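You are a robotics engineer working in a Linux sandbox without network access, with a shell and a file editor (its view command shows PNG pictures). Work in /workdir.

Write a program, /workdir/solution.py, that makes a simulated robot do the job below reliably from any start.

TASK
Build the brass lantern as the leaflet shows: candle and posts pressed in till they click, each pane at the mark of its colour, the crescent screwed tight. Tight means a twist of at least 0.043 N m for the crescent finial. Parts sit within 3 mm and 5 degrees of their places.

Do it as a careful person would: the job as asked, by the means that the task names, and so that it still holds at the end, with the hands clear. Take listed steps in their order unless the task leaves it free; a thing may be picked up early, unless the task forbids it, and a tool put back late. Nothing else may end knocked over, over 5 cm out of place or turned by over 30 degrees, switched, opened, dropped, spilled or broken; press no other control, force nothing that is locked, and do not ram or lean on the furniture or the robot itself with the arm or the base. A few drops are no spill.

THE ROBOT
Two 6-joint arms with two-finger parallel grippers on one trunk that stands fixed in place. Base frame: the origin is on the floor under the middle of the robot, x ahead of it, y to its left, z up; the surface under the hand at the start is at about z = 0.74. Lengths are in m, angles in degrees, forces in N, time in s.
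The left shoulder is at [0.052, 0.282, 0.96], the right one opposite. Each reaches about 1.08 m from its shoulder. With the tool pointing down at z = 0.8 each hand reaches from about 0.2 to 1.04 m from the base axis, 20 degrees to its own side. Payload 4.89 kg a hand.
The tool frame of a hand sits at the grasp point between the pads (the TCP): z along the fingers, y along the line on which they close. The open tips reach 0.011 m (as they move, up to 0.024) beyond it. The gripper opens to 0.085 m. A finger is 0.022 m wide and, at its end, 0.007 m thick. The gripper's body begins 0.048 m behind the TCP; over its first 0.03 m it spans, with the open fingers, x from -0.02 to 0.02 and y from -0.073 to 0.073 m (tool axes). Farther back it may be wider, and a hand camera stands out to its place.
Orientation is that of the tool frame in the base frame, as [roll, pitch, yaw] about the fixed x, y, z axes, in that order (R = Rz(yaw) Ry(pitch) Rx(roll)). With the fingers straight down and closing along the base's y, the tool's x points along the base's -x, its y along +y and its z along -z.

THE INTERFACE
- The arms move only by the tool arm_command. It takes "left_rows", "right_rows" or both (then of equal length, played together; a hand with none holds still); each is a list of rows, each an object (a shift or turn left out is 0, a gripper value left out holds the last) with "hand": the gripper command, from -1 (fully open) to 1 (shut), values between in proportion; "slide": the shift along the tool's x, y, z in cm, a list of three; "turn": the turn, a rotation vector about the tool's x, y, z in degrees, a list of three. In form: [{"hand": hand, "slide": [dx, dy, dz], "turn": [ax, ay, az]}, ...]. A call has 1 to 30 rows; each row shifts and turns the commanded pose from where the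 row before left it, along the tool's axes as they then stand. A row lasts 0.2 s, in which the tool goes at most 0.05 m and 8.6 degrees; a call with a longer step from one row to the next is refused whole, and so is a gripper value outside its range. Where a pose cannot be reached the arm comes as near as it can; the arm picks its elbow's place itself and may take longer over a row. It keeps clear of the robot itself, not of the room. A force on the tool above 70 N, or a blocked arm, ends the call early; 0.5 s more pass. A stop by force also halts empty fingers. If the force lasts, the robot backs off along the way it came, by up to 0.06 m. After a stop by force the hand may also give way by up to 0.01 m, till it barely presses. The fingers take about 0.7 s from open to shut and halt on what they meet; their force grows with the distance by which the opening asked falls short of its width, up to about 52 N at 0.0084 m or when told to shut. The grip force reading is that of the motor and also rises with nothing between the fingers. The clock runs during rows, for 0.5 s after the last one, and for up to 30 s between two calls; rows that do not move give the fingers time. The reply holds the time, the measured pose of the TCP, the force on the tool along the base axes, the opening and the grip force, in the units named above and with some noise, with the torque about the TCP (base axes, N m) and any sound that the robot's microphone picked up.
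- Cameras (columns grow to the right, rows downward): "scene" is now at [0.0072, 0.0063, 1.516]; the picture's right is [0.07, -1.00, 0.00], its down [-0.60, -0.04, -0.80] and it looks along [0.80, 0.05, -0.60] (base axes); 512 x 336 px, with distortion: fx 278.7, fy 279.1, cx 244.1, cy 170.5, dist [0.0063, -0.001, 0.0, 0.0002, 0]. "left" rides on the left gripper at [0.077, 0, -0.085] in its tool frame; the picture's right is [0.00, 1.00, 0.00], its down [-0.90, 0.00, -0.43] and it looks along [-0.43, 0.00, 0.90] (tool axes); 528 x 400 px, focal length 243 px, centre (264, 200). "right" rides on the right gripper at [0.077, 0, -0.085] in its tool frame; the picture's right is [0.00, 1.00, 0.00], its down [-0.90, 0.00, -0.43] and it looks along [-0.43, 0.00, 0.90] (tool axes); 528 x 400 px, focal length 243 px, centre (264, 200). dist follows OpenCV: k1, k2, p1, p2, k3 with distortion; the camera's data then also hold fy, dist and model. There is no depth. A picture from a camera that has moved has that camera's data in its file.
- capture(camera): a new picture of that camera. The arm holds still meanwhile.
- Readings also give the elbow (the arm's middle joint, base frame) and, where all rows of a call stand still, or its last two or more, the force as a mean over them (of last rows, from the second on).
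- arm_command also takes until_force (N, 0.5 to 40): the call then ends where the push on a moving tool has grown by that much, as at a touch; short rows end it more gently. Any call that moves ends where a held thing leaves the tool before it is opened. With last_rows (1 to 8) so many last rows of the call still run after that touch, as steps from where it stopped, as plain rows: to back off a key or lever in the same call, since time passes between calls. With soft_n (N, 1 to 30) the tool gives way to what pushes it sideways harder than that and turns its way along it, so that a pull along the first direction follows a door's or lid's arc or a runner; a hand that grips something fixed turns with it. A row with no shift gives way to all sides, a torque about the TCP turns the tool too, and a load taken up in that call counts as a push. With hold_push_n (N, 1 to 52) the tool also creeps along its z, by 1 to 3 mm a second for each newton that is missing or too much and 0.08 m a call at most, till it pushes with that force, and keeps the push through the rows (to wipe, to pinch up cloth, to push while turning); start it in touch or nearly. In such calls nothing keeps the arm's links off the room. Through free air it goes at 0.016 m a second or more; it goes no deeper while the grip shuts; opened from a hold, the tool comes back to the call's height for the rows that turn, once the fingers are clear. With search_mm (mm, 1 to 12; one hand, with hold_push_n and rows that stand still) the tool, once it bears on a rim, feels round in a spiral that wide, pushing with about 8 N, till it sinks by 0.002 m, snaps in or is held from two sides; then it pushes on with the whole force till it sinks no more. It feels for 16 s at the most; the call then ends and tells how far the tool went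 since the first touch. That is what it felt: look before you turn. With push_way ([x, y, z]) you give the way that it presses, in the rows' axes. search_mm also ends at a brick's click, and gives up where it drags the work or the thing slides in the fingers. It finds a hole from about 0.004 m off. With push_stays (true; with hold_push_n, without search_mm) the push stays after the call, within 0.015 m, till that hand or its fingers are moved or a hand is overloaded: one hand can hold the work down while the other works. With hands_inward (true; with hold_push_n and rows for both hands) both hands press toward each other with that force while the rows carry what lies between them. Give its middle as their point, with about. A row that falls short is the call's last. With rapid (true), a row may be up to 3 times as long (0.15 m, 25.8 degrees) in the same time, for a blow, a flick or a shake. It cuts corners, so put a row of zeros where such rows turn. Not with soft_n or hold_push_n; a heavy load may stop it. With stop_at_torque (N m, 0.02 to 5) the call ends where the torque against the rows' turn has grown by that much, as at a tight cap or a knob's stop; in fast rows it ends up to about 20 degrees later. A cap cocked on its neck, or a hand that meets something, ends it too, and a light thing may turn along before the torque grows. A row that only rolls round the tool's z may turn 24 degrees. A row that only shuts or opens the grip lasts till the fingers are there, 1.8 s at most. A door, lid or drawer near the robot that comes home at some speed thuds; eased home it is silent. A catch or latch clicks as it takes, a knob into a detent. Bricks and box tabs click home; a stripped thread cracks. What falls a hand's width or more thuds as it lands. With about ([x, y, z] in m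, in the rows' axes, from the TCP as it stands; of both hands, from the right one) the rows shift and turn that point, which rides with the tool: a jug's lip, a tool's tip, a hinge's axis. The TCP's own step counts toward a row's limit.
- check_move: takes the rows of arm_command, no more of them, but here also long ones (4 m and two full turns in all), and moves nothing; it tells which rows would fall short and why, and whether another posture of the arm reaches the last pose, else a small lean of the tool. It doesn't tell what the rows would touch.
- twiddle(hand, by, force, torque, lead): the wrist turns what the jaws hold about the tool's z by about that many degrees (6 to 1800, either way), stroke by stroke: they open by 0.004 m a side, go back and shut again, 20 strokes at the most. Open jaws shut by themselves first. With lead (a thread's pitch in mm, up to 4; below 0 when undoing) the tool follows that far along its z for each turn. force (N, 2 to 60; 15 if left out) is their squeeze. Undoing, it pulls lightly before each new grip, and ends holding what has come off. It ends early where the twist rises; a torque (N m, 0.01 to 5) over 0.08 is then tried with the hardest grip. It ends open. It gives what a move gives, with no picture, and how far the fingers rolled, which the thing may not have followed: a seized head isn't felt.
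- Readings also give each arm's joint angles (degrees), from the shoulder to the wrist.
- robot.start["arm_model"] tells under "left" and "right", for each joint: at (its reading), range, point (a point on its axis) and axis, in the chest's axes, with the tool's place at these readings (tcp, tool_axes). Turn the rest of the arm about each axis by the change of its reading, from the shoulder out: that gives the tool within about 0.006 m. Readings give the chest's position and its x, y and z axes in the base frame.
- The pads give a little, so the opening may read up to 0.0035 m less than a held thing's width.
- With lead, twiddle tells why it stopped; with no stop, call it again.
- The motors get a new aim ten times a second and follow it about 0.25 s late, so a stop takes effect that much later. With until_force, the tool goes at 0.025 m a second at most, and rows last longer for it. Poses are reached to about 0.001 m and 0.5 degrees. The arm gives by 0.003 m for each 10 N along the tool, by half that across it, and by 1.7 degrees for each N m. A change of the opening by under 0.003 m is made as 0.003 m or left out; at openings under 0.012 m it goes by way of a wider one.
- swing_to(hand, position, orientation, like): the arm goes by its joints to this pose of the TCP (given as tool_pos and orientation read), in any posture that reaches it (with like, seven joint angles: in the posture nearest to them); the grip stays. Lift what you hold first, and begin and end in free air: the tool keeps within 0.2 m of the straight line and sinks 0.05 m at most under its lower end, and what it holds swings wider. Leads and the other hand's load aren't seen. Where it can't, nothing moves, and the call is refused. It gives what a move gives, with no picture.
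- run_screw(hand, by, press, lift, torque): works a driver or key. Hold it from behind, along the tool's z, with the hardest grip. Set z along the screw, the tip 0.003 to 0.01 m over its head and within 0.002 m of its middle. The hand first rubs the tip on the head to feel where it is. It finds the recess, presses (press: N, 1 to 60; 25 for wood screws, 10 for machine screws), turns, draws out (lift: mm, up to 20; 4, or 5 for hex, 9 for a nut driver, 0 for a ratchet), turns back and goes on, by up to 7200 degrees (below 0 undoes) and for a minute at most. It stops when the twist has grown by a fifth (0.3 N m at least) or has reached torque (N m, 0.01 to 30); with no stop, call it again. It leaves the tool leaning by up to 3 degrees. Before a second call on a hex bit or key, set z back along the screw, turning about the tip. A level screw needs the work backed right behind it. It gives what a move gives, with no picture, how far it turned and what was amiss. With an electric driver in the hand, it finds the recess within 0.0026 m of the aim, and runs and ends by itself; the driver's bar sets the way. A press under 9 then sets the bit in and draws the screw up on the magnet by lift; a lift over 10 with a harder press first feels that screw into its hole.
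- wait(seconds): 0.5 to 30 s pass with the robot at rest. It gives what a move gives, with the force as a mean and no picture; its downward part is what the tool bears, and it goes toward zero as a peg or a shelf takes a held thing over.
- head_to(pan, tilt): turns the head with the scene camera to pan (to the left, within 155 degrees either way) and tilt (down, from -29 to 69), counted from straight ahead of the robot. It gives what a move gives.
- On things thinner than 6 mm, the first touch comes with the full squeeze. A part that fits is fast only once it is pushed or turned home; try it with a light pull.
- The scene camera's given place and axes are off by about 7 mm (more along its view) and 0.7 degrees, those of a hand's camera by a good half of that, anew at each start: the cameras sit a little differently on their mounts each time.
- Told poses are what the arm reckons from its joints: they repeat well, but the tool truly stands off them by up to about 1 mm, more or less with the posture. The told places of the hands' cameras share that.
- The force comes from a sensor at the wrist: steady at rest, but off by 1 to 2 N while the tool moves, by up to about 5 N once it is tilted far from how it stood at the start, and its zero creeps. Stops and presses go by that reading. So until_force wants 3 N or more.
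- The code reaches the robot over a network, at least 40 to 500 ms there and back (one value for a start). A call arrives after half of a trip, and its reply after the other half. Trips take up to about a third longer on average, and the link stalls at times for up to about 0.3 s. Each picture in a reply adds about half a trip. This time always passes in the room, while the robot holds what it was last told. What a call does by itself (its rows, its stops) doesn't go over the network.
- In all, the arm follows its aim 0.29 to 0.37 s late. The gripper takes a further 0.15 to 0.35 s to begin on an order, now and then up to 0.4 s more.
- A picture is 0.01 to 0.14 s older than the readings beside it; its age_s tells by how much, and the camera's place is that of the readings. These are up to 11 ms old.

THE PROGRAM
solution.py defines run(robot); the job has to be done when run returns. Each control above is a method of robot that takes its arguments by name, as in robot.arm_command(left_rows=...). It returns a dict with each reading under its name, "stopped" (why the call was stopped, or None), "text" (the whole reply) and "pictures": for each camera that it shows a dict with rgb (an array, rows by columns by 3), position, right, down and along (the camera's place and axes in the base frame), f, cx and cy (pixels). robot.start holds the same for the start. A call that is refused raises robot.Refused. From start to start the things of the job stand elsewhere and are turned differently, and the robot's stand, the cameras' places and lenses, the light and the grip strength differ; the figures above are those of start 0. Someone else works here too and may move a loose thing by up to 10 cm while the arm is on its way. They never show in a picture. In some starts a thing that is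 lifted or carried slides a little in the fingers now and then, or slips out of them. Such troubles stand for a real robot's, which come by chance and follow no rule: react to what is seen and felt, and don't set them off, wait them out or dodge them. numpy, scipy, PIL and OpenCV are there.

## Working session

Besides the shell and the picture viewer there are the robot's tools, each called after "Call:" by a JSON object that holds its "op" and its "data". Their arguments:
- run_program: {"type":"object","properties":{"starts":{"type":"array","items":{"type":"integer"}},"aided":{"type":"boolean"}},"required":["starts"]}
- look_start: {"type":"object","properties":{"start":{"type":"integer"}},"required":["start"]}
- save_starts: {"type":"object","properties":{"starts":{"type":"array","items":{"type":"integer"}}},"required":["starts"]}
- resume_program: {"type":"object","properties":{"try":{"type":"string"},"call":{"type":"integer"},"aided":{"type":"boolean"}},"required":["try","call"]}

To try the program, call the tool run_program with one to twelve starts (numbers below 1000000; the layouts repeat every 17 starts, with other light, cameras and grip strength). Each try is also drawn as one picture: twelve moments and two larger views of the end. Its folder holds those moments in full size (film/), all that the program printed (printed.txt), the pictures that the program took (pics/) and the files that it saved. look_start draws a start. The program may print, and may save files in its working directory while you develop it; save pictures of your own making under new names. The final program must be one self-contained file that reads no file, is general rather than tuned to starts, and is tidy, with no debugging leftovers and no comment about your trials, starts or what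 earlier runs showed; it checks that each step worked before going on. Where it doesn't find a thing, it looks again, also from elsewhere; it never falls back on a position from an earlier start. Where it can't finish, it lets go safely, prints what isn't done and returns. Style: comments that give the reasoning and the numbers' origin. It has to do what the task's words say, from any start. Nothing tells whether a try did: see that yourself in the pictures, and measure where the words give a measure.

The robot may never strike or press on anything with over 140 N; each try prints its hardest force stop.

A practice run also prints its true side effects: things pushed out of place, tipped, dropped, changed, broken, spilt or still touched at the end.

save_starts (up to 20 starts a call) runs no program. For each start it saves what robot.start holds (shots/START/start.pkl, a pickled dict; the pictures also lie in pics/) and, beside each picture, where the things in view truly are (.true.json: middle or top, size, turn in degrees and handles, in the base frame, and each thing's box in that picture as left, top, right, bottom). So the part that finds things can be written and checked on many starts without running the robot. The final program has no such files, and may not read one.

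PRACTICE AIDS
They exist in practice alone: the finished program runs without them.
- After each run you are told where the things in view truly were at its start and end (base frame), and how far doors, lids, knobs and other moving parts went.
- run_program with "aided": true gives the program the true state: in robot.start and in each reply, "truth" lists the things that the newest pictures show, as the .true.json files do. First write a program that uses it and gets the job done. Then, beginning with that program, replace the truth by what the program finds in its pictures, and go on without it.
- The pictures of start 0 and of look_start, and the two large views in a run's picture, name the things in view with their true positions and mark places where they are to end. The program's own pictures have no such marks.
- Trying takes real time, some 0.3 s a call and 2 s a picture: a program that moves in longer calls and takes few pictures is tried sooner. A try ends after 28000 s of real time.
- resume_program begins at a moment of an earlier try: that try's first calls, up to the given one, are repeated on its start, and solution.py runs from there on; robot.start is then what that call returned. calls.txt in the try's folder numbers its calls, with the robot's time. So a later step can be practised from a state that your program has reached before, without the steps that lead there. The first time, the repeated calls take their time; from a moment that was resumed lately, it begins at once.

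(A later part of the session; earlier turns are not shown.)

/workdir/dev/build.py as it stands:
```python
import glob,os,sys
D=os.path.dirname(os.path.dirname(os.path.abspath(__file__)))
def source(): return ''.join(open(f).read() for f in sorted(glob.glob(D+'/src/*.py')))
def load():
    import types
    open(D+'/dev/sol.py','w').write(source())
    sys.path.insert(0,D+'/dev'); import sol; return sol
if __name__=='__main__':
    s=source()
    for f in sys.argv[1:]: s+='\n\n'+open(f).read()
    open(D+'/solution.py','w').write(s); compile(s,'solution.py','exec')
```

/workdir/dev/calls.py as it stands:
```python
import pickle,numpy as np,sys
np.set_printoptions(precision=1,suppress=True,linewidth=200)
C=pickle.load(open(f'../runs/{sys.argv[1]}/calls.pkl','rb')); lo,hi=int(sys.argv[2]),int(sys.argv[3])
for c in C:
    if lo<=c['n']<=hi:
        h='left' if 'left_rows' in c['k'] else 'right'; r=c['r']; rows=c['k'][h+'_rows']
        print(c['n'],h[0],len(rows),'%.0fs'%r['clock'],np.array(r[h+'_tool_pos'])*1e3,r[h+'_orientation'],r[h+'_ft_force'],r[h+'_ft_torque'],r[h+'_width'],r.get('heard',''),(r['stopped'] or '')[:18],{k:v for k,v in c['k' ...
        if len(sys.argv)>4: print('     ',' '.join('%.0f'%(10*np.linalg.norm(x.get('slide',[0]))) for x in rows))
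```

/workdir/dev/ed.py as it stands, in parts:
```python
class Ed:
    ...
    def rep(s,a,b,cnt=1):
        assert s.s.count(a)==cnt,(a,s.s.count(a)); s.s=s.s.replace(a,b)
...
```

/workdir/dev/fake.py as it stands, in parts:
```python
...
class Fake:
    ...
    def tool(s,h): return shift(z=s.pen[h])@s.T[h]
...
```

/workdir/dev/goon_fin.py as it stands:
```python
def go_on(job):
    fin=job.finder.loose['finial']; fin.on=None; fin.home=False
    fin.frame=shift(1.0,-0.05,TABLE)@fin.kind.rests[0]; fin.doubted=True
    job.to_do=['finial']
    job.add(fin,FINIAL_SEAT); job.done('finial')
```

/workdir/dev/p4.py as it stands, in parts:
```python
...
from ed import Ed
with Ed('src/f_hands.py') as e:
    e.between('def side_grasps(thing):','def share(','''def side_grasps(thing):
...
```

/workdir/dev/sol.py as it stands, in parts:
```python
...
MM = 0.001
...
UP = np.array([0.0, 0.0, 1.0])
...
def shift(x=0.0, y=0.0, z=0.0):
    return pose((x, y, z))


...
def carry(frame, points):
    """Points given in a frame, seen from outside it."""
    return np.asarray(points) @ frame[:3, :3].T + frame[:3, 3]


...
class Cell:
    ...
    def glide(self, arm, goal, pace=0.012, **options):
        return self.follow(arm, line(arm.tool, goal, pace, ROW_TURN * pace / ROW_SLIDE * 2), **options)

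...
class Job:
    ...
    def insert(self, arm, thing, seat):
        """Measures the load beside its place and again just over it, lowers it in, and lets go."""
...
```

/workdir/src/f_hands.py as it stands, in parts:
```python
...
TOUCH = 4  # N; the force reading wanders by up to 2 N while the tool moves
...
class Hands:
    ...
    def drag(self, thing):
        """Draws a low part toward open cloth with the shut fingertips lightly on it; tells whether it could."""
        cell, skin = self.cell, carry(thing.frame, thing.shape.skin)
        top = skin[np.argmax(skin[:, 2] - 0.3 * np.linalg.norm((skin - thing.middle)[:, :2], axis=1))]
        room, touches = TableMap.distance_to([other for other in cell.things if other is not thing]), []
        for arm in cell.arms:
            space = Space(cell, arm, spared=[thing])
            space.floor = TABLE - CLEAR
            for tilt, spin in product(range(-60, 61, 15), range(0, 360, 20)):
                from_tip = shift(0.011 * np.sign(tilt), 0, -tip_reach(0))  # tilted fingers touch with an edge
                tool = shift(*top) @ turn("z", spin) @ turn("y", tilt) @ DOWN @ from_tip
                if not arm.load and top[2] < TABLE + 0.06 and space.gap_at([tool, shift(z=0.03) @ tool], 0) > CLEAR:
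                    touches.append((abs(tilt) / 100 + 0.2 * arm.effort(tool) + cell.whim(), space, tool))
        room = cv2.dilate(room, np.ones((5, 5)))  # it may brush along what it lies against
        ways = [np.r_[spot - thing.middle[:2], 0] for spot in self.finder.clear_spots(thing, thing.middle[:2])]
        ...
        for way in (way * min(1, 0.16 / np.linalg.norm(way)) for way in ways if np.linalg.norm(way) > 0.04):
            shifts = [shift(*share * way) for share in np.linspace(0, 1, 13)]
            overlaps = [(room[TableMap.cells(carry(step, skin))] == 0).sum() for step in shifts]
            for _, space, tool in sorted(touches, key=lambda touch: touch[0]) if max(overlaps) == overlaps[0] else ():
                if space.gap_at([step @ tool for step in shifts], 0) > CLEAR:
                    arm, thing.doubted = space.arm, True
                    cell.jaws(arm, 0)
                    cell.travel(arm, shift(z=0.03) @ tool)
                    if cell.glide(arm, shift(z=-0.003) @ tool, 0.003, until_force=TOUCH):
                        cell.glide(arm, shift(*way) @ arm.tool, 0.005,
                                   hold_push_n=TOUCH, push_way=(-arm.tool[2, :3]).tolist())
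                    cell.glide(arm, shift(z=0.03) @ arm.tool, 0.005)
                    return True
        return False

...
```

```bash
cd /workdir/dev; cut -c1-260 ../runs/035_start211/log.txt | head -24; python calls.py 035_start211 6 30 | cut -c1-220
```

```text
[11 1304s] search finial [1057.6  -79.9  749. ] [(144, 0.43), (164, 0.82), (144, 0.46), (145, 0.47), (163, 0.82), (124, 0.26), (0, 0.0)]
[11 1304s] choose finial  [1058.2  -80.1  749. ] axis [0.16, 0.96, -0.21] [(162, 0.83), (163, 0.43), (107, 0.05), (104, 0.07), (119, 0.1), (106, 0.07), (108, 0.16), (103, 0.12), (125, 0.12), (121, 0.09)] truth (array([-1.2, -0.9, -1. ]), 105)
[11 1304s] choose finial  [1058.4  -80.2  749. ] axis [0.16, 0.97, -0.21] [(161, 0.84), (156, 0.43)] truth (array([-1.4, -0.8, -1. ]), 105)
[15 1317s] Trying again: the finial had to be drawn into the open.
[24 1338s] choose finial  [1057.9  -79.9  749. ] axis [0.16, 0.97, -0.21] [(129, 0.89), (126, 0.41)] truth (array([-0.9, -1.1, -1. ]), 105)
[28 1348s] Trying again: the finial had to be drawn into the open.
[37 1371s] choose finial  [1057.7  -79.9  749. ] axis [0.16, 0.97, -0.21] [(130, 0.9), (123, 0.42)] truth (array([-0.7, -1.1, -1. ]), 105)
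[41 1382s] Trying again: the finial had to be drawn into the open.
[50 1403s] choose finial  [1057.8  -79.8  746.8] axis [0.15, 0.96, -0.24] [(129, 0.9), (129, 0.41)] truth (array([-0.8, -1.2,  1.2]), 105)
[55 1420s] Trying again: the finial had to be drawn into the open.
[64 1441s] choose finial  [1062.7  -88.3  749. ] axis [-0.2, 0.96, -0.21] [(133, 0.8), (129, 0.32)] truth (array([-1.7, -0.7, -1. ]), 105)
[69 1459s] Trying again: the finial had to be drawn into the open.
[78 1480s] choose finial  [1062.5  -87.5  749. ] axis [-0.27, 0.94, -0.21] [(136, 0.83), (124, 0.38)] truth (array([-1.5, -0.5, -1. ]), 105)
[82 1490s] Trying again: the finial had to be drawn into the open.
[91 1511s] choose finial  [1062.5  -87.1  749. ] axis [-0.29, 0.94, -0.21] [(138, 0.79), (127, 0.4)] truth (array([-1.5, -0.9, -1. ]), 105)
[95 1522s] Trying again: the finial had to be drawn into the open.
[104 1543s] choose finial  [1062.8  -87.1  749. ] axis [-0.27, 0.94, -0.21] [(136, 0.79), (126, 0.4)] truth (array([-1.8, -0.9, -1. ]), 105)
[108 1553s] Trying again: the finial had to be drawn into the open.
[117 1574s] choose finial  [1063.1  -87.3  749. ] axis [-0.27, 0.94, -0.21] [(136, 0.82), (122, 0.37)] truth (array([-2.1, -0.7, -1. ]), 105)
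[121 1585s] Trying again: the finial had to be drawn into the open.
[130 1606s] choose finial  [1062.5  -87.1  749. ] axis [-0.27, 0.94, -0.21] [(138, 0.81), (128, 0.39)] truth (array([-1.5, -0.9, -1. ]), 105)
[135 1623s] Trying again: the finial had to be drawn into the open.
[144 1645s] choose finial  [1063.4  -85.2  749. ] axis [-0.33, 0.92, -0.21] [(138, 0.75), (125, 0.41)] truth (array([-1.4, -0.8, -1. ]), 105)
[148 1655s] Trying again: the finial had to be drawn into the open.
7 l 14 1300s [884.2 -21.2 937.6] [179.9, 14.9, 165.1] [0.4, 0.5, 0.3] [-0.08, 0.07, -0.05] 0.0   {}
8 l 1 1301s [884.3 -21.2 938.4] [179.9, 15.0, 164.8] [0.6, 0.4, 0.1] [-0.05, 0.08, -0.05] 0.0853   {}
10 l 7 1304s [885.5  46.  913.9] [-179.9, 25.2, 140.0] [0.7, 0.6, 0.5] [-0.03, 0.12, -0.08] 0.0853   {}
12 r 1 1309s [ 885.3 -145.6  914.4] [179.8, 24.8, -140.1] [-1.6, -0.7, -0.6] [0.12, -0.21, -0.03] 0.0   {}
13 r 6 1311s [1049.8  -95.6  819.9] [-179.2, 45.0, -139.6] [-1.5, 0.3, 1.0] [-0.07, -0.05, -0.07] 0.0   {}
14 r 12 1314s [1050.3  -95.2  785.5] [179.8, 45.2, -139.8] [-2.0, -1.9, 3.0] [0.16, -0.16, 0.04] 0.0   {'until_force': 4}
15 r 7 1317s [1050.6  -95.7  812.6] [179.7, 45.0, -139.9] [-1.0, -0.3, 0.0] [0.05, -0.05, 0.0] 0.0   {}
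16 l 14 1320s [ 549.9  341.3 1020.3] [179.9, -0.1, -179.9] [1.0, 0.9, 0.8] [-0.14, 0.13, 0.0] 0.0853   {}
17 r 19 1325s [ 548.5 -338.9 1020.1] [179.8, 0.2, 180.0] [-1.8, -0.3, 0.1] [0.05, -0.2, 0.0] 0.0   {}
18 r 13 1329s [ 945.4 -111.4  935.6] [-179.8, 14.7, -165.0] [-1.4, 0.5, 0.1] [-0.08, -0.17, -0.02] 0.0   {}
19 r 1 1331s [ 945.6 -111.8  935.3] [-179.8, 14.7, -165.0] [-1.8, 0.7, -0.4] [-0.1, -0.23, -0.03] 0.0853   {}
21 r 5 1333s [ 943.2 -175.9  915.4] [-179.8, 25.2, -139.9] [-1.3, -0.4, -0.3] [0.09, -0.13, 0.0] 0.0853   {}
23 l 16 1338s [944.1  14.3 916.2] [179.9, 25.3, 140.0] [0.7, 1.8, 0.1] [-0.23, 0.12, -0.15] 0.0853   {}
25 r 1 1341s [ 944.1 -175.8  914.5] [-179.8, 25.1, -140.0] [-2.0, -1.1, -0.7] [0.16, -0.25, 0.02] 0.0   {}
26 r 5 1343s [1047.9  -94.9  818.3] [179.7, 45.0, -140.1] [-1.0, -1.1, -0.4] [0.16, -0.1, 0.07] 0.0   {}
27 r 12 1346s [1049.7  -95.4  785.6] [179.7, 45.1, -140.1] [-1.4, -0.2, 2.1] [0.01, -0.07, -0.03] 0.0   {'until_force': 4}
28 r 7 1348s [1050.2  -95.6  814.6] [179.7, 45.0, -140.1] [-1.4, -1.3, -0.1] [0.15, -0.11, 0.04] 0.0   {}
29 l 16 1353s [ 551.6  341.9 1021.3] [-179.9, 0.0, 179.5] [1.5, 0.4, 0.5] [-0.06, 0.22, -0.01] 0.0853   {}
30 r 19 1358s [ 549.  -337.6 1020.5] [-179.8, 0.2, 179.7] [-0.9, -0.4, 0.2] [0.06, -0.11, 0.0] 0.0   {}
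```

```bash
cd /workdir/dev; python calls.py 035_start211 50 70 | cut -c1-260; python vw.py 035_start211 50 64 -k 3; ls view
```

```text
51 r 1 1406s [ 943.7 -175.7  914.2] [179.8, 25.2, -140.0] [-2.2, -0.9, 0.1] [0.11, -0.23, -0.02] 0.0   {}
52 r 5 1408s [1048.5  -95.4  815.5] [179.8, 44.6, -139.8] [-1.1, -1.0, 1.3] [0.05, 0.03, 0.06] 0.0   {}
53 r 11 1411s [1050.5  -94.5  785.4] [-179.5, 45.2, -139.8] [-0.8, -0.5, 0.8] [0.08, -0.04, 0.04] 0.0  stopped in row 11  {'until_force': 4}
54 r 29 1418s [ 926.3 -163.5  764. ] [-179.7, 45.5, -140.0] [0.3, 0.5, 3.0] [0.15, -0.17, -0.02] 0.0   {'hold_push_n': 4, 'push_way': [0.7095707365365209, 0.006149015446615974, 0.7046073796519992]}
55 r 7 1420s [ 926.1 -163.   792.6] [-179.7, 45.4, -140.0] [-1.5, -0.2, -0.6] [0.06, -0.15, -0.04] 0.0   {}
56 l 16 1424s [ 549.3  339.5 1020.3] [-180.0, 0.0, 179.9] [1.5, 0.1, 0.4] [-0.01, 0.21, -0.01] 0.0853   {}
57 r 18 1429s [ 551.3 -338.7 1022.9] [-179.9, -0.1, 179.9] [-1.3, -0.6, -0.5] [0.12, -0.14, -0.01] 0.0   {}
58 r 13 1432s [ 943.3 -110.3  933.1] [179.9, 14.7, -164.9] [-1.8, -0.8, -0.2] [0.13, -0.23, 0.02] 0.0   {}
59 r 1 1434s [ 943.4 -110.5  933.3] [179.8, 14.8, -165.0] [-1.2, -0.9, -0.2] [0.12, -0.16, 0.03] 0.0848   {}
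61 r 5 1437s [ 942.8 -175.7  912.9] [-179.9, 25.1, -139.8] [-1.0, 0.2, -0.3] [0.0, -0.1, -0.04] 0.0848   {}
63 l 16 1441s [944.7  17.2 911.9] [179.9, 25.1, 140.0] [0.6, 1.0, 1.1] [-0.09, 0.15, -0.11] 0.0853   {}
65 r 1 1444s [ 943.6 -175.5  913. ] [-179.9, 25.1, -139.8] [-1.3, -0.8, -0.1] [0.11, -0.16, 0.0] 0.0   {}
66 r 5 1446s [1057.2 -103.1  817.9] [-179.8, 44.7, -139.8] [-1.8, -0.2, 0.3] [0.05, -0.11, -0.06] 0.0   {}
67 r 11 1450s [1057.4 -104.1  785.8] [179.7, 45.1, -140.2] [-1.7, -0.5, 1.2] [0.05, -0.08, -0.03] 0.0  stopped in row 11  {'until_force': 4}
68 r 29 1457s [ 928.5 -166.8  764. ] [-180.0, 45.5, -140.1] [1.1, 0.6, 5.5] [0.13, -0.14, -0.01] 0.0   {'hold_push_n': 4, 'push_way': [0.708339837724529, -0.0036959180137010605, 0.7058618947658419]}
69 r 6 1459s [ 928.5 -166.3  791.4] [-180.0, 45.5, -140.1] [-1.6, -0.5, -0.1] [0.08, -0.11, -0.04] 0.0   {}
70 l 16 1463s [ 549.8  339.7 1020.6] [180.0, 0.0, 179.8] [1.1, -0.2, 0.5] [0.03, 0.15, -0.03] 0.0853   {}
pics 45 views 43
50 left
64 leftls: cannot access 'view': No such file or directory
```

View /workdir/view/a.png

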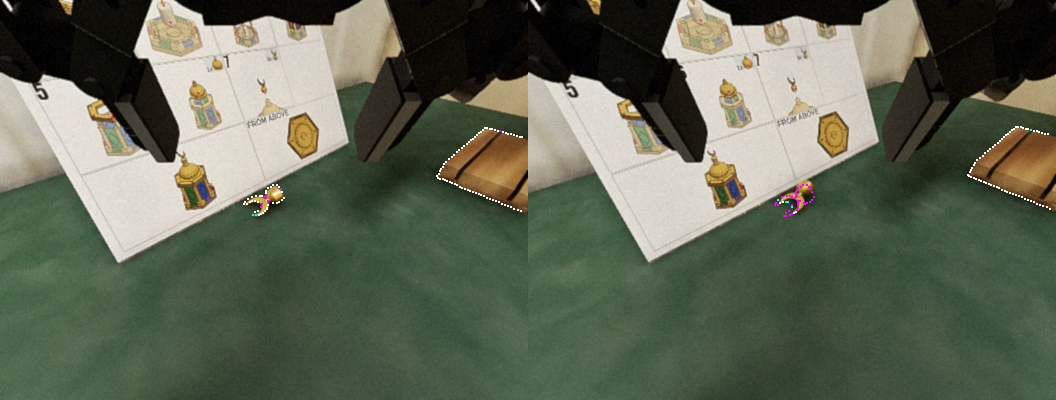

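```bash
cd /workdir; export OMP_NUM_THREADS=1 OPENBLAS_NUM_THREADS=1
python - <<'E'
import sys; sys.path.insert(0,'dev')
from ed import Ed
with Ed('src/f_hands.py') as e:
    e.rep('''axis=1))]
        room, touches''','''axis=1))]
        if thing.name == "finial":  # on the flat of the crescent, as the nut would roll
            top = carry(thing.frame, [0, 0, 28 * MM]) + 2 * MM * UP
        room, touches''')
    e.rep('''                    if cell.glide(arm, shift(z=-0.003) @ tool, 0.003, until_force=TOUCH):
                        cell.glide(arm, shift(*way) @ arm.tool, 0.005,
                                   hold_push_n=TOUCH, push_way=(-arm.tool[2, :3]).tolist())
''','''                    cell.glide(arm, shift(z=-0.005) @ tool, 0.003, until_force=TOUCH)
                    cell.glide(arm, shift(*way) @ arm.tool, 0.005,
                               hold_push_n=TOUCH, push_way=(-arm.tool[2, :3]).tolist())
''')
E
python dev/build.py dev/rec.py dev/resume.py dev/goon_fin.py
```

```text
(no output)
```

Call:
{"op": "resume_program", "data": {"try": "030_start211", "call": 653, "aided": true}}

```text
start 211: the program ran to its end; ended at 1604 s after 145 calls; force stops 0; side effects: none; picture: runs/036_start211/film.png
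truly, at the start (base frame, m): lantern base middle [0.913, -0.179, 0.754], turned -145.0 degrees; red pane middle [0.847, -0.369, 0.798], turned -90.0 degrees; green pane middle [0.912, -0.498, 0.798], turned -90.0 degrees; blue pane middle [0.848, -0.434, 0.798], turned -90.0 degrees; red pane middle [0.912, -0.433, 0.798], turned -90.0 degrees; green pane middle [0.848, -0.499, 0.798], turned -90.0 degrees; blue pane middle [0.911, -0.368, 0.798], turned -90.0 degrees; lantern crown middle [1.005, 0.018, 0.747], turned -90.0 degrees; lantern dome middle [0.734, -0.165, 0.781], turned -165.0 degrees; battery candle middle [0.897, 0.077, 0.758], turned -75.0 degrees; lantern post middle [0.73, 0.108, 0.806], turned -94.0 degrees; lantern post middle [0.727, 0.053, 0.806], turned -94.0 degrees; lantern post middle [0.724, -0.002, 0.806], turned -94.0 degrees; lantern post middle [0.786, 0.104, 0.806], turned -94.0 degrees; lantern post middle [0.783, 0.049, 0.806], turned -94.0 degrees; lantern post middle [0.779, -0.006, 0.806], turned -94.0 degrees
truly, at the end (base frame, m): lantern base middle [0.681, -0.15, 0.754], turned -146.0 degrees; blue pane middle [0.628, -0.155, 0.802], turned -86.0 degrees; red pane middle [0.66, -0.196, 0.802], turned -25.0 degrees; green pane middle [0.653, -0.109, 0.802], turned -146.0 degrees; lantern crown middle [0.681, -0.15, 0.855], turned -87.0 degrees; lantern dome middle [0.681, -0.15, 0.896], turned -149.0 degrees; lantern post middle [0.633, -0.183, 0.811], turned -116.0 degrees; lantern post middle [0.685, -0.208, 0.811], turned -116.0 degrees; lantern post middle [0.676, -0.093, 0.811], turned -116.0 degrees; lantern post middle [0.729, -0.118, 0.811], turned -114.0 degrees; lantern post middle [0.628, -0.125, 0.811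], turned -119.0 degrees; crescent finial middle [0.681, -0.15, 0.952], turned 92.0 degrees; grooved block middle [0.88, -0.433, 0.753], turned -90.0 degrees; drilled block middle [0.755, 0.051, 0.752], turned -94.0 degrees
[17] Trying again: the finial had to be drawn into the open.
[143] Done: finial.
```

```bash
cd /workdir; cp -r src dev/src_v10; python dev/build.py dev/rec.py; awk 'length>120' src/*.py | wc -l
```

```text
0
```

Call:
{"op": "run_program", "data": {"starts": [106,139,140,141,142,143,144,145,146,147,148,149], "aided": true}}

```text
start 106: the program ran to its end; ended at 1389 s after 686 calls; force stops 0; side effects: none; picture: runs/037_start106/film.png
truly, at the start (base frame, m): lantern base middle [0.761, -0.079, 0.754], turned -72.0 degrees; red pane middle [0.769, -0.248, 0.798], turned -79.0 degrees; green pane middle [0.857, -0.362, 0.798], turned -79.0 degrees; blue pane middle [0.782, -0.311, 0.798], turned -79.0 degrees; red pane middle [0.845, -0.299, 0.798], turned -79.0 degrees; green pane middle [0.795, -0.375, 0.798], turned -79.0 degrees; blue pane middle [0.832, -0.235, 0.798], turned -79.0 degrees; lantern crown middle [0.952, 0.185, 0.747], turned -101.0 degrees; lantern dome middle [0.98, -0.07, 0.781], turned -46.0 degrees; battery candle middle [0.789, 0.114, 0.758], turned -165.0 degrees; lantern post middle [0.73, 0.296, 0.806], turned -67.0 degrees; lantern post middle [0.751, 0.245, 0.806], turned -67.0 degrees; lantern post middle [0.772, 0.194, 0.806], turned -67.0 degrees; lantern post middle [0.782, 0.317, 0.806], turned -67.0 degrees; lantern post middle [0.803, 0.267, 0.806], turned -67.0 degrees; lantern post middle [0.824, 0.216, 0.806], turned -67.0 degrees
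truly, at the end (base frame, m): lantern base middle [0.702, -0.024, 0.754], turned -72.0 degrees; red pane middle [0.665, 0.01, 0.802], turned -132.0 degrees; green pane middle [0.654, -0.04, 0.802], turned -72.0 degrees; blue pane middle [0.691, -0.073, 0.802], turned -12.0 degrees; lantern crown middle [0.702, -0.024, 0.855], turned -73.0 degrees; lantern dome middle [0.702, -0.024, 0.896], turned -15.0 degrees; lantern post middle [0.663, -0.067, 0.811], turned -101.0 degrees; lantern post middle [0.72, -0.079, 0.811], turned -103.0 degrees; lantern post middle [0.646, -0.012, 0.811], turned -71.0 degrees; lantern post middle [0.684, 0.031, 0.811], turned -104.0 degrees; lantern post middle [0.741, 0.019, 0.811], turned -70.0 degrees; crescent finial middle [0.702, -0.024, 0.952], turned -74.0 degrees; drilled block middle [0.777, 0.256, 0.752], turned -67.0 degrees; grooved block middle [0.813, -0.305, 0.753], turned -79.0 degrees
[485] Trying again: the pane didn't go in.
[508] Trying again: the crown isn't where it was.
[684] Done: finial.

start 139: the program ran to its end; ended at 1352 s after 659 calls; force stops 0; side effects: none; picture: runs/037_start139/film.png
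truly, at the start (base frame, m): lantern base middle [0.91, -0.183, 0.754], turned 81.0 degrees; red pane middle [0.89, -0.376, 0.798], turned -111.0 degrees; green pane middle [0.904, -0.52, 0.798], turned -111.0 degrees; blue pane middle [0.867, -0.436, 0.798], turned -111.0 degrees; red pane middle [0.927, -0.459, 0.798], turned -111.0 degrees; green pane middle [0.844, -0.497, 0.798], turned -111.0 degrees; blue pane middle [0.95, -0.398, 0.798], turned -111.0 degrees; lantern crown middle [0.989, 0.031, 0.747], turned -94.0 degrees; lantern dome middle [1.056, -0.123, 0.781], turned 84.0 degrees; battery candle middle [0.697, -0.098, 0.758], turned -121.0 degrees; lantern post middle [0.785, 0.188, 0.806], turned -93.0 degrees; lantern post middle [0.783, 0.133, 0.806], turned -93.0 degrees; lantern post middle [0.78, 0.078, 0.806], turned -93.0 degrees; lantern post middle [0.841, 0.186, 0.806], turned -93.0 degrees; lantern post middle [0.839, 0.131, 0.806], turned -93.0 degrees; lantern post middle [0.836, 0.076, 0.806], turned -93.0 degrees
truly, at the end (base frame, m): lantern base middle [0.618, 0.081, 0.754], turned 74.0 degrees; red pane middle [0.629, 0.032, 0.802], turned 14.0 degrees; green pane middle [0.57, 0.094, 0.802], turned -106.0 degrees; blue pane middle [0.581, 0.043, 0.802], turned -46.0 degrees; lantern crown middle [0.617, 0.081, 0.855], turned -46.0 degrees; lantern dome middle [0.617, 0.081, 0.896], turned 72.0 degrees; lantern post middle [0.577, 0.122, 0.811], turned -75.0 degrees; lantern post middle [0.602, 0.025, 0.811], turned -75.0 degrees; lantern post middle [0.562, 0.066, 0.811], turned -74.0 degrees; lantern post middle [0.634, 0.136, 0.811], turned -105.0 degrees; lantern post middle [0.658, 0.039, 0.811], turned -76.0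 degrees; crescent finial middle [0.617, 0.081, 0.952], turned -48.0 degrees; drilled block middle [0.811, 0.132, 0.752], turned -93.0 degrees
[657] Done: finial.

start 140: the program ran to its end; ended at 1712 s after 779 calls; force stops 0; side effects: none; picture: runs/037_start140/film.png
truly, at the start (base frame, m): lantern base middle [0.761, -0.079, 0.754], turned -72.0 degrees; red pane middle [0.769, -0.248, 0.798], turned -79.0 degrees; green pane middle [0.857, -0.362, 0.798], turned -79.0 degrees; blue pane middle [0.782, -0.311, 0.798], turned -79.0 degrees; red pane middle [0.845, -0.299, 0.798], turned -79.0 degrees; green pane middle [0.795, -0.375, 0.798], turned -79.0 degrees; blue pane middle [0.832, -0.235, 0.798], turned -79.0 degrees; lantern crown middle [0.952, 0.185, 0.747], turned -101.0 degrees; lantern dome middle [0.98, -0.07, 0.781], turned -46.0 degrees; battery candle middle [0.789, 0.114, 0.758], turned -165.0 degrees; lantern post middle [0.73, 0.296, 0.806], turned -67.0 degrees; lantern post middle [0.751, 0.245, 0.806], turned -67.0 degrees; lantern post middle [0.772, 0.194, 0.806], turned -67.0 degrees; lantern post middle [0.782, 0.317, 0.806], turned -67.0 degrees; lantern post middle [0.803, 0.267, 0.806], turned -67.0 degrees; lantern post middle [0.824, 0.216, 0.806], turned -67.0 degrees
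truly, at the end (base frame, m): lantern base middle [0.702, -0.023, 0.754], turned -74.0 degrees; red pane middle [0.665, 0.011, 0.802], turned -134.0 degrees; blue pane middle [0.716, 0.027, 0.802], turned -14.0 degrees; green pane middle [0.654, -0.038, 0.802], turned -74.0 degrees; blue pane middle [0.69, -0.072, 0.802], turned -14.0 degrees; lantern crown middle [0.702, -0.023, 0.855], turned -75.0 degrees; lantern dome middle [0.702, -0.023, 0.896], turned -17.0 degrees; battery candle middle [0.702, -0.023, 0.784], turned 105.0 degrees; lantern post middle [0.662, -0.065, 0.811], turned -104.0 degrees; lantern post middle [0.718, -0.079, 0.811], turned -104.0 degrees; lantern post middle [0.646, -0.009, 0.811], turned -62.0 degrees; lantern post middle [0.686, 0.032, 0.811], turned -104.0 degrees; lantern post middle [0.742, 0.018, 0.811], turned 122.0 degrees; crescent finial middle [0.702, -0.023, 0.952], turned 163.0 degrees; drilled block middle [0.777, 0.256, 0.752], turned -67.0 degrees; grooved block middle [0.813, -0.305, 0.753], turned -79.0 degrees
[295] Trying again: the post slipped out of the left hand.
[324] Trying again: the post slipped out of the left hand.
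[652] Trying again: the finial slipped out of the left hand.
[777] Done: finial.

start 141: the program ran to its end; ended at 1362 s after 677 calls; force stops 0; side effects: none; picture: runs/037_start141/film.png
truly, at the start (base frame, m): lantern base middle [0.885, -0.07, 0.754], turned -90.0 degrees; red pane middle [0.777, -0.312, 0.798], turned -93.0 degrees; green pane middle [0.834, -0.445, 0.798], turned -93.0 degrees; blue pane middle [0.774, -0.376, 0.798], turned -93.0 degrees; red pane middle [0.838, -0.38, 0.798], turned -93.0 degrees; green pane middle [0.771, -0.441, 0.798], turned -93.0 degrees; blue pane middle [0.841, -0.315, 0.798], turned -93.0 degrees; lantern crown middle [1.017, 0.232, 0.747], turned -12.0 degrees; lantern dome middle [0.946, -0.403, 0.781], turned 149.0 degrees; battery candle middle [0.873, 0.065, 0.758], turned 50.0 degrees; lantern post middle [0.82, 0.323, 0.806], turned -107.0 degrees; lantern post middle [0.804, 0.27, 0.806], turned -107.0 degrees; lantern post middle [0.788, 0.217, 0.806], turned -107.0 degrees; lantern post middle [0.874, 0.306, 0.806], turned -107.0 degrees; lantern post middle [0.858, 0.253, 0.806], turned -107.0 degrees; lantern post middle [0.841, 0.201, 0.806], turned -107.0 degrees
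truly, at the end (base frame, m): lantern base middle [0.723, -0.023, 0.754], turned -93.0 degrees; red pane middle [0.7, 0.021, 0.802], turned 27.0 degrees; red pane middle [0.747, -0.068, 0.802], turned 27.0 degrees; green pane middle [0.673, -0.021, 0.802], turned -93.0 degrees; blue pane middle [0.696, -0.066, 0.802], turned -32.0 degrees; lantern crown middle [0.723, -0.023, 0.855], turned 27.0 degrees; lantern dome middle [0.723, -0.023, 0.896], turned 144.0 degrees; lantern post middle [0.772, -0.055, 0.811], turned -123.0 degrees; lantern post middle [0.671, -0.05, 0.811], turned -123.0 degrees; lantern post middle [0.72, -0.081, 0.811], turned -123.0 degrees; lantern post middle [0.726, 0.034, 0.811], turned -123.0 degrees; lantern post middle [0.674, 0.008, 0.811], turned -122.0 degrees; crescent finial middle [0.723, -0.023, 0.952], turned -67.0 degrees; grooved block middle [0.806, -0.378, 0.753], turned -93.0 degrees; drilled block middle [0.831, 0.262, 0.752], turned -107.0 degrees
[32] Trying again: the grip missed the base.
[675] Done: finial.

start 142: the program ran to its end; ended at 1577 s after 674 calls; force stops 0; side effects: none; picture: runs/037_start142/film.png
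truly, at the start (base frame, m): lantern base middle [0.847, -0.048, 0.754], turned -178.0 degrees; red pane middle [0.778, -0.257, 0.798], turned -114.0 degrees; green pane middle [0.783, -0.402, 0.798], turned -114.0 degrees; blue pane middle [0.751, -0.317, 0.798], turned -114.0 degrees; red pane middle [0.81, -0.343, 0.798], turned -114.0 degrees; green pane middle [0.725, -0.376, 0.798], turned -114.0 degrees; blue pane middle [0.837, -0.284, 0.798], turned -114.0 degrees; lantern crown middle [0.981, 0.14, 0.747], turned -79.0 degrees; lantern dome middle [0.985, -0.341, 0.781], turned -98.0 degrees; battery candle middle [0.753, 0.128, 0.758], turned -2.0 degrees; lantern post middle [0.724, 0.329, 0.806], turned -73.0 degrees; lantern post middle [0.74, 0.276, 0.806], turned -73.0 degrees; lantern post middle [0.756, 0.223, 0.806], turned -73.0 degrees; lantern post middle [0.777, 0.345, 0.806], turned -73.0 degrees; lantern post middle [0.793, 0.292, 0.806], turned -73.0 degrees; lantern post middle [0.81, 0.24, 0.806], turned -73.0 degrees
truly, at the end (base frame, m): lantern base middle [0.786, -0.002, 0.754], turned -177.0 degrees; green pane middle [0.788, -0.052, 0.802], turned -177.0 degrees; blue pane middle [0.741, 0.021, 0.802], turned -117.0 degrees; red pane middle [0.743, -0.028, 0.802], turned -57.0 degrees; lantern crown middle [0.786, -0.002, 0.855], turned -58.0 degrees; lantern dome middle [0.786, -0.002, 0.896], turned -60.0 degrees; battery candle middle [0.786, -0.002, 0.784], turned 123.0 degrees; lantern post middle [0.817, -0.051, 0.811], turned -86.0 degrees; lantern post middle [0.759, -0.054, 0.811], turned -87.0 degrees; lantern post middle [0.728, -0.005, 0.811], turned -87.0 degrees; lantern post middle [0.754, 0.047, 0.811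], turned -88.0 degrees; crescent finial middle [0.786, -0.002, 0.952], turned -60.0 degrees; drilled block middle [0.767, 0.284, 0.752], turned -73.0 degrees; grooved block middle [0.781, -0.33, 0.753], turned -114.0 degrees
[672] Done: finial.

start 143: the program ran to its end; ended at 1628 s after 718 calls; force stops 0; side effects: none; picture: runs/037_start143/film.png
truly, at the start (base frame, m): lantern base middle [0.913, -0.179, 0.754], turned -145.0 degrees; red pane middle [0.848, -0.368, 0.798], turned -90.0 degrees; green pane middle [0.912, -0.498, 0.798], turned -90.0 degrees; blue pane middle [0.848, -0.433, 0.798], turned -90.0 degrees; red pane middle [0.912, -0.433, 0.798], turned -90.0 degrees; green pane middle [0.848, -0.498, 0.798], turned -90.0 degrees; blue pane middle [0.912, -0.368, 0.798], turned -90.0 degrees; lantern crown middle [1.005, 0.018, 0.747], turned -90.0 degrees; lantern dome middle [0.734, -0.165, 0.781], turned -165.0 degrees; battery candle middle [0.897, 0.077, 0.758], turned -75.0 degrees; lantern post middle [0.73, 0.108, 0.806], turned -94.0 degrees; lantern post middle [0.727, 0.053, 0.806], turned -94.0 degrees; lantern post middle [0.724, -0.002, 0.806], turned -94.0 degrees; lantern post middle [0.786, 0.104, 0.806], turned -94.0 degrees; lantern post middle [0.783, 0.049, 0.806], turned -94.0 degrees; lantern post middle [0.779, -0.005, 0.806], turned -94.0 degrees
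truly, at the end (base frame, m): lantern base middle [0.681, -0.151, 0.754], turned -146.0 degrees; blue pane middle [0.631, -0.156, 0.802], turned -86.0 degrees; red pane middle [0.659, -0.197, 0.802], turned -26.0 degrees; green pane middle [0.652, -0.108, 0.802], turned -146.0 degrees; lantern crown middle [0.681, -0.151, 0.855], turned -87.0 degrees; lantern dome middle [0.681, -0.151, 0.896], turned -149.0 degrees; lantern post middle [0.633, -0.184, 0.811], turned -116.0 degrees; lantern post middle [0.685, -0.209, 0.811], turned -116.0 degrees; lantern post middle [0.677, -0.093, 0.811], turned -116.0 degrees; lantern post middle [0.729, -0.119, 0.811], turned -116.0 degrees; lantern post middle [0.629, -0.126, 0.811], turned -115.0 degrees; crescent finial middle [0.681, -0.151, 0.952], turned -88.0 degrees; grooved block middle [0.879, -0.433, 0.753], turned -90.0 degrees; drilled block middle [0.755, 0.051, 0.752], turned -94.0 degrees
[585] Trying again: the finial has shifted in the right hand.
[592] Trying again: the finial can't be put in as it is held.
[716] Done: finial.

start 144: the program ran to its end; ended at 1402 s after 661 calls; force stops 0; side effects: none; picture: runs/037_start144/film.png
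truly, at the start (base frame, m): lantern base middle [0.882, -0.037, 0.754], turned 102.0 degrees; red pane middle [0.782, -0.187, 0.798], turned -98.0 degrees; green pane middle [0.828, -0.324, 0.798], turned -98.0 degrees; blue pane middle [0.773, -0.251, 0.798], turned -98.0 degrees; red pane middle [0.837, -0.26, 0.798], turned -98.0 degrees; green pane middle [0.765, -0.316, 0.798], turned -98.0 degrees; blue pane middle [0.845, -0.195, 0.798], turned -98.0 degrees; lantern crown middle [1.019, 0.245, 0.747], turned -62.0 degrees; lantern dome middle [0.983, -0.313, 0.781], turned 118.0 degrees; battery candle middle [0.77, 0.147, 0.758], turned -74.0 degrees; lantern post middle [0.744, 0.339, 0.806], turned -57.0 degrees; lantern post middle [0.774, 0.293, 0.806], turned -57.0 degrees; lantern post middle [0.804, 0.247, 0.806], turned -57.0 degrees; lantern post middle [0.791, 0.369, 0.806], turned -57.0 degrees; lantern post middle [0.821, 0.323, 0.806], turned -57.0 degrees; lantern post middle [0.851, 0.278, 0.806], turned -57.0 degrees
truly, at the end (base frame, m): lantern base middle [0.765, -0.003, 0.754], turned 101.0 degrees; red pane middle [0.731, 0.034, 0.802], turned -139.0 degrees; green pane middle [0.716, -0.013, 0.802], turned -79.0 degrees; blue pane middle [0.75, -0.051, 0.802], turned 161.0 degrees; lantern crown middle [0.765, -0.003, 0.855], turned -80.0 degrees; lantern dome middle [0.765, -0.003, 0.896], turned 158.0 degrees; battery candle middle [0.765, -0.003, 0.784], turned 101.0 degrees; lantern post middle [0.777, -0.06, 0.811], turned -33.0 degrees; lantern post middle [0.722, -0.042, 0.811], turned -48.0 degrees; lantern post middle [0.71, 0.015, 0.811], turned -49.0 degrees; lantern post middle [0.754, 0.054, 0.811], turned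 -78.0 degrees; crescent finial middle [0.765, -0.003, 0.952], turned -52.0 degrees; drilled block middle [0.797, 0.308, 0.752], turned -57.0 degrees; grooved block middle [0.805, -0.255, 0.753], turned -98.0 degrees
[659] Done: finial.

start 145: the program ran to its end; ended at 1367 s after 661 calls; force stops 0; side effects: none; picture: runs/037_start145/film.png
truly, at the start (base frame, m): lantern base middle [0.855, -0.048, 0.754], turned -83.0 degrees; red pane middle [0.86, -0.206, 0.798], turned -115.0 degrees; green pane middle [0.864, -0.351, 0.798], turned -115.0 degrees; blue pane middle [0.833, -0.265, 0.798], turned -115.0 degrees; red pane middle [0.891, -0.292, 0.798], turned -115.0 degrees; green pane middle [0.806, -0.325, 0.798], turned -115.0 degrees; blue pane middle [0.918, -0.233, 0.798], turned -115.0 degrees; lantern crown middle [1.026, 0.109, 0.747], turned -93.0 degrees; lantern dome middle [1.019, -0.072, 0.781], turned -23.0 degrees; battery candle middle [0.754, 0.094, 0.758], turned 50.0 degrees; lantern post middle [0.853, 0.342, 0.806], turned -85.0 degrees; lantern post middle [0.858, 0.287, 0.806], turned -85.0 degrees; lantern post middle [0.863, 0.233, 0.806], turned -85.0 degrees; lantern post middle [0.909, 0.347, 0.806], turned -85.0 degrees; lantern post middle [0.914, 0.292, 0.806], turned -85.0 degrees; lantern post middle [0.919, 0.238, 0.806], turned -85.0 degrees
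truly, at the end (base frame, m): lantern base middle [0.702, -0.066, 0.754], turned -83.0 degrees; red pane middle [0.672, -0.026, 0.802], turned -142.0 degrees; blue pane middle [0.721, -0.019, 0.802], turned 157.0 degrees; green pane middle [0.653, -0.073, 0.802], turned -83.0 degrees; blue pane middle [0.683, -0.112, 0.802], turned -23.0 degrees; lantern crown middle [0.703, -0.066, 0.855], turned -83.0 degrees; lantern dome middle [0.703, -0.066, 0.896], turned -25.0 degrees; battery candle middle [0.702, -0.066, 0.784], turned -175.0 degrees; lantern post middle [0.656, -0.101, 0.811], turned -173.0 degrees; lantern post middle [0.71, -0.124, 0.811], turned -172.0 degrees; lantern post middle [0.649, -0.044, 0.811], turned -112.0 degrees; lantern post middle [0.756, -0.088, 0.811], turned -114.0 degrees; lantern post middle [0.695, -0.009, 0.811], turned -112.0 degrees; lantern post middle [0.748, -0.031, 0.811], turned -112.0 degrees; crescent finial middle [0.703, -0.066, 0.952], turned -25.0 degrees; grooved block middle [0.862, -0.279, 0.753], turned -115.0 degrees
[659] Done: finial.

start 146: the program ran to its end; ended at 1349 s after 700 calls; force stops 0; side effects: none; picture: runs/037_start146/film.png
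truly, at the start (base frame, m): lantern base middle [0.844, -0.032, 0.754], turned 177.0 degrees; red pane middle [0.862, -0.18, 0.798], turned -89.0 degrees; green pane middle [0.929, -0.309, 0.798], turned -89.0 degrees; blue pane middle [0.863, -0.245, 0.798], turned -89.0 degrees; red pane middle [0.927, -0.244, 0.798], turned -89.0 degrees; green pane middle [0.865, -0.31, 0.798], turned -89.0 degrees; blue pane middle [0.926, -0.179, 0.798], turned -89.0 degrees; lantern crown middle [1.009, 0.162, 0.747], turned -78.0 degrees; lantern dome middle [1.027, -0.048, 0.781], turned -63.0 degrees; battery candle middle [0.873, 0.121, 0.758], turned 109.0 degrees; lantern post middle [0.814, 0.361, 0.806], turned -90.0 degrees; lantern post middle [0.815, 0.306, 0.806], turned -90.0 degrees; lantern post middle [0.815, 0.251, 0.806], turned -90.0 degrees; lantern post middle [0.87, 0.362, 0.806], turned -90.0 degrees; lantern post middle [0.871, 0.307, 0.806], turned -90.0 degrees; lantern post middle [0.871, 0.252, 0.806], turned -90.0 degrees
truly, at the end (base frame, m): lantern base middle [0.702, -0.107, 0.754], turned 177.0 degrees; red pane middle [0.658, -0.131, 0.802], turned -63.0 degrees; green pane middle [0.7, -0.159, 0.802], turned -2.0 degrees; blue pane middle [0.66, -0.081, 0.802], turned -123.0 degrees; green pane middle [0.706, -0.057, 0.802], turned 177.0 degrees; lantern crown middle [0.703, -0.107, 0.855], turned -63.0 degrees; lantern dome middle [0.703, -0.107, 0.896], turned -65.0 degrees; battery candle middle [0.702, -0.107, 0.784], turned 88.0 degrees; lantern post middle [0.671, -0.156, 0.811], turned 169.0 degrees; lantern post middle [0.729, -0.159, 0.811], turned -152.0 degrees; lantern post middle [0.644, -0.105, 0.811], turned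 -121.0 degrees; lantern post middle [0.676, -0.056, 0.811], turned -123.0 degrees; lantern post middle [0.734, -0.058, 0.811], turned -123.0 degrees; crescent finial middle [0.703, -0.107, 0.952], turned -35.0 degrees; drilled block middle [0.843, 0.306, 0.752], turned -90.0 degrees; grooved block middle [0.895, -0.245, 0.753], turned -89.0 degrees
[498] Trying again: the grip missed the crown.
[574] Trying again: the finial slipped out of the left hand.
[698] Done: finial.

start 147: the program ran to its end; ended at 2306 s after 1134 calls; force stops 0; side effects: none; picture: runs/037_start147/film.png
truly, at the start (base frame, m): lantern base middle [0.769, 0.04, 0.754], turned -56.0 degrees; red pane middle [0.825, -0.126, 0.798], turned -87.0 degrees; green pane middle [0.896, -0.252, 0.798], turned -87.0 degrees; blue pane middle [0.829, -0.191, 0.798], turned -87.0 degrees; red pane middle [0.893, -0.187, 0.798], turned -87.0 degrees; green pane middle [0.832, -0.256, 0.798], turned -87.0 degrees; blue pane middle [0.889, -0.123, 0.798], turned -87.0 degrees; lantern crown middle [0.997, 0.251, 0.747], turned -89.0 degrees; lantern dome middle [1.012, -0.125, 0.781], turned 151.0 degrees; battery candle middle [0.865, 0.242, 0.758], turned 94.0 degrees; lantern post middle [0.837, 0.451, 0.806], turned -99.0 degrees; lantern post middle [0.828, 0.396, 0.806], turned -99.0 degrees; lantern post middle [0.819, 0.342, 0.806], turned -99.0 degrees; lantern post middle [0.892, 0.442, 0.806], turned -99.0 degrees; lantern post middle [0.883, 0.387, 0.806], turned -99.0 degrees; lantern post middle [0.875, 0.333, 0.806], turned -99.0 degrees
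truly, at the end (base frame, m): lantern base middle [0.724, 0.082, 0.754], turned -66.0 degrees; red pane middle [0.682, 0.111, 0.802], turned -125.0 degrees; green pane middle [0.678, 0.061, 0.802], turned -66.0 degrees; blue pane middle [0.718, 0.032, 0.802], turned 174.0 degrees; lantern crown middle [0.724, 0.082, 0.855], turned -67.0 degrees; lantern dome middle [0.724, 0.082, 0.896], turned 171.0 degrees; battery candle middle [0.724, 0.082, 0.784], turned 115.0 degrees; lantern post middle [0.666, 0.088, 0.811], turned -129.0 degrees; lantern post middle [0.747, 0.029, 0.811], turned -125.0 degrees; lantern post middle [0.689, 0.035, 0.811], turned -126.0 degrees; lantern post middle [0.758, 0.129, 0.811], turned -126.0 degrees; lantern post middle [0.7, 0.135, 0.811], turned -126.0 degrees; crescent finial middle [0.724, 0.082, 0.952], turned -69.0 degrees; drilled block middle [0.856, 0.392, 0.752], turned -99.0 degrees; grooved block middle [0.861, -0.189, 0.753], turned -87.0 degrees
[441] Trying again: the pane didn't go in.
[635] Trying again: the pane didn't go in.
[859] Trying again: the pane didn't go in.
[868] Trying again: the pane is to be gripped anew.
[1132] Done: finial.

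start 148: the program ran to its end; ended at 1386 s after 710 calls; force stops 0; side effects: none; picture: runs/037_start148/film.png
truly, at the start (base frame, m): lantern base middle [0.885, -0.02, 0.754], turned -90.0 degrees; red pane middle [0.846, -0.174, 0.798], turned -109.0 degrees; green pane middle [0.865, -0.318, 0.798], turned -109.0 degrees; blue pane middle [0.825, -0.236, 0.798], turned -109.0 degrees; red pane middle [0.886, -0.256, 0.798], turned -109.0 degrees; green pane middle [0.804, -0.297, 0.798], turned -109.0 degrees; blue pane middle [0.907, -0.195, 0.798], turned -109.0 degrees; lantern crown middle [1.013, 0.113, 0.747], turned -93.0 degrees; lantern dome middle [1.027, -0.194, 0.781], turned 3.0 degrees; battery candle middle [0.756, 0.118, 0.758], turned -16.0 degrees; lantern post middle [0.907, 0.364, 0.806], turned -100.0 degrees; lantern post middle [0.898, 0.31, 0.806], turned -100.0 degrees; lantern post middle [0.888, 0.256, 0.806], turned -100.0 degrees; lantern post middle [0.962, 0.354, 0.806], turned -100.0 degrees; lantern post middle [0.953, 0.3, 0.806], turned -100.0 degrees; lantern post middle [0.943, 0.246, 0.806], turned -100.0 degrees
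truly, at the end (base frame, m): lantern base middle [0.64, -0.129, 0.754], turned -91.0 degrees; red pane middle [0.615, -0.085, 0.802], turned 30.0 degrees; blue pane middle [0.613, -0.173, 0.802], turned 149.0 degrees; red pane middle [0.665, -0.172, 0.802], turned -151.0 degrees; green pane middle [0.589, -0.129, 0.802], turned -91.0 degrees; lantern crown middle [0.64, -0.129, 0.855], turned -92.0 degrees; lantern dome middle [0.64, -0.129, 0.896], turned 26.0 degrees; lantern post middle [0.59, -0.1, 0.811], turned 148.0 degrees; lantern post middle [0.639, -0.187, 0.811], turned 151.0 degrees; lantern post middle [0.589, -0.158, 0.811], turned -13.0 degrees; lantern post middle [0.64, -0.071, 0.811], turned -122.0 degrees; lantern post middle [0.69, -0.159, 0.811], turned -120.0 degrees; crescent finial middle [0.64, -0.129, 0.952], turned -64.0 degrees; grooved block middle [0.855, -0.246, 0.753], turned -109.0 degrees
[123] Trying again: the post slipped out of the left hand.
[708] Done: finial.

start 149: the program ran to its end; ended at 1443 s after 722 calls; force stops 0; side effects: none; picture: runs/037_start149/film.png
truly, at the start (base frame, m): lantern base middle [0.857, 0.011, 0.754], turned -86.0 degrees; red pane middle [0.794, -0.228, 0.798], turned -77.0 degrees; green pane middle [0.885, -0.34, 0.798], turned -77.0 degrees; blue pane middle [0.808, -0.291, 0.798], turned -77.0 degrees; red pane middle [0.871, -0.277, 0.798], turned -77.0 degrees; green pane middle [0.823, -0.355, 0.798], turned -77.0 degrees; blue pane middle [0.857, -0.214, 0.798], turned -77.0 degrees; lantern crown middle [0.989, 0.194, 0.747], turned -81.0 degrees; lantern dome middle [0.994, -0.138, 0.781], turned 94.0 degrees; battery candle middle [0.692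, 0.068, 0.758], turned 28.0 degrees; lantern post middle [0.79, 0.374, 0.806], turned -98.0 degrees; lantern post middle [0.782, 0.32, 0.806], turned -98.0 degrees; lantern post middle [0.774, 0.265, 0.806], turned -98.0 degrees; lantern post middle [0.846, 0.366, 0.806], turned -98.0 degrees; lantern post middle [0.838, 0.312, 0.806], turned -98.0 degrees; lantern post middle [0.83, 0.257, 0.806], turned -98.0 degrees
truly, at the end (base frame, m): lantern base middle [0.723, 0.017, 0.754], turned -86.0 degrees; red pane middle [0.695, 0.058, 0.802], turned -147.0 degrees; red pane middle [0.751, -0.025, 0.802], turned 34.0 degrees; green pane middle [0.671, 0.013, 0.802], turned -86.0 degrees; blue pane middle [0.701, -0.028, 0.802], turned -26.0 degrees; lantern crown middle [0.723, 0.016, 0.855], turned -147.0 degrees; lantern dome middle [0.723, 0.016, 0.896], turned 91.0 degrees; battery candle middle [0.723, 0.017, 0.784], turned 130.0 degrees; lantern post middle [0.775, -0.009, 0.811], turned -116.0 degrees; lantern post middle [0.675, -0.015, 0.811], turned -118.0 degrees; lantern post middle [0.727, -0.041, 0.811], turned -117.0 degrees; lantern post middle [0.719, 0.075, 0.811], turned -116.0 degrees; lantern post middle [0.671, 0.042, 0.811], turned -117.0 degrees; crescent finial middle [0.723, 0.016, 0.952], turned -60.0 degrees; drilled block middle [0.81, 0.316, 0.752], turned -98.0 degrees; grooved block middle [0.84, -0.284, 0.753], turned -77.0 degrees
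[541] Trying again: the grip missed the crown.
[720] Done: finial.
```

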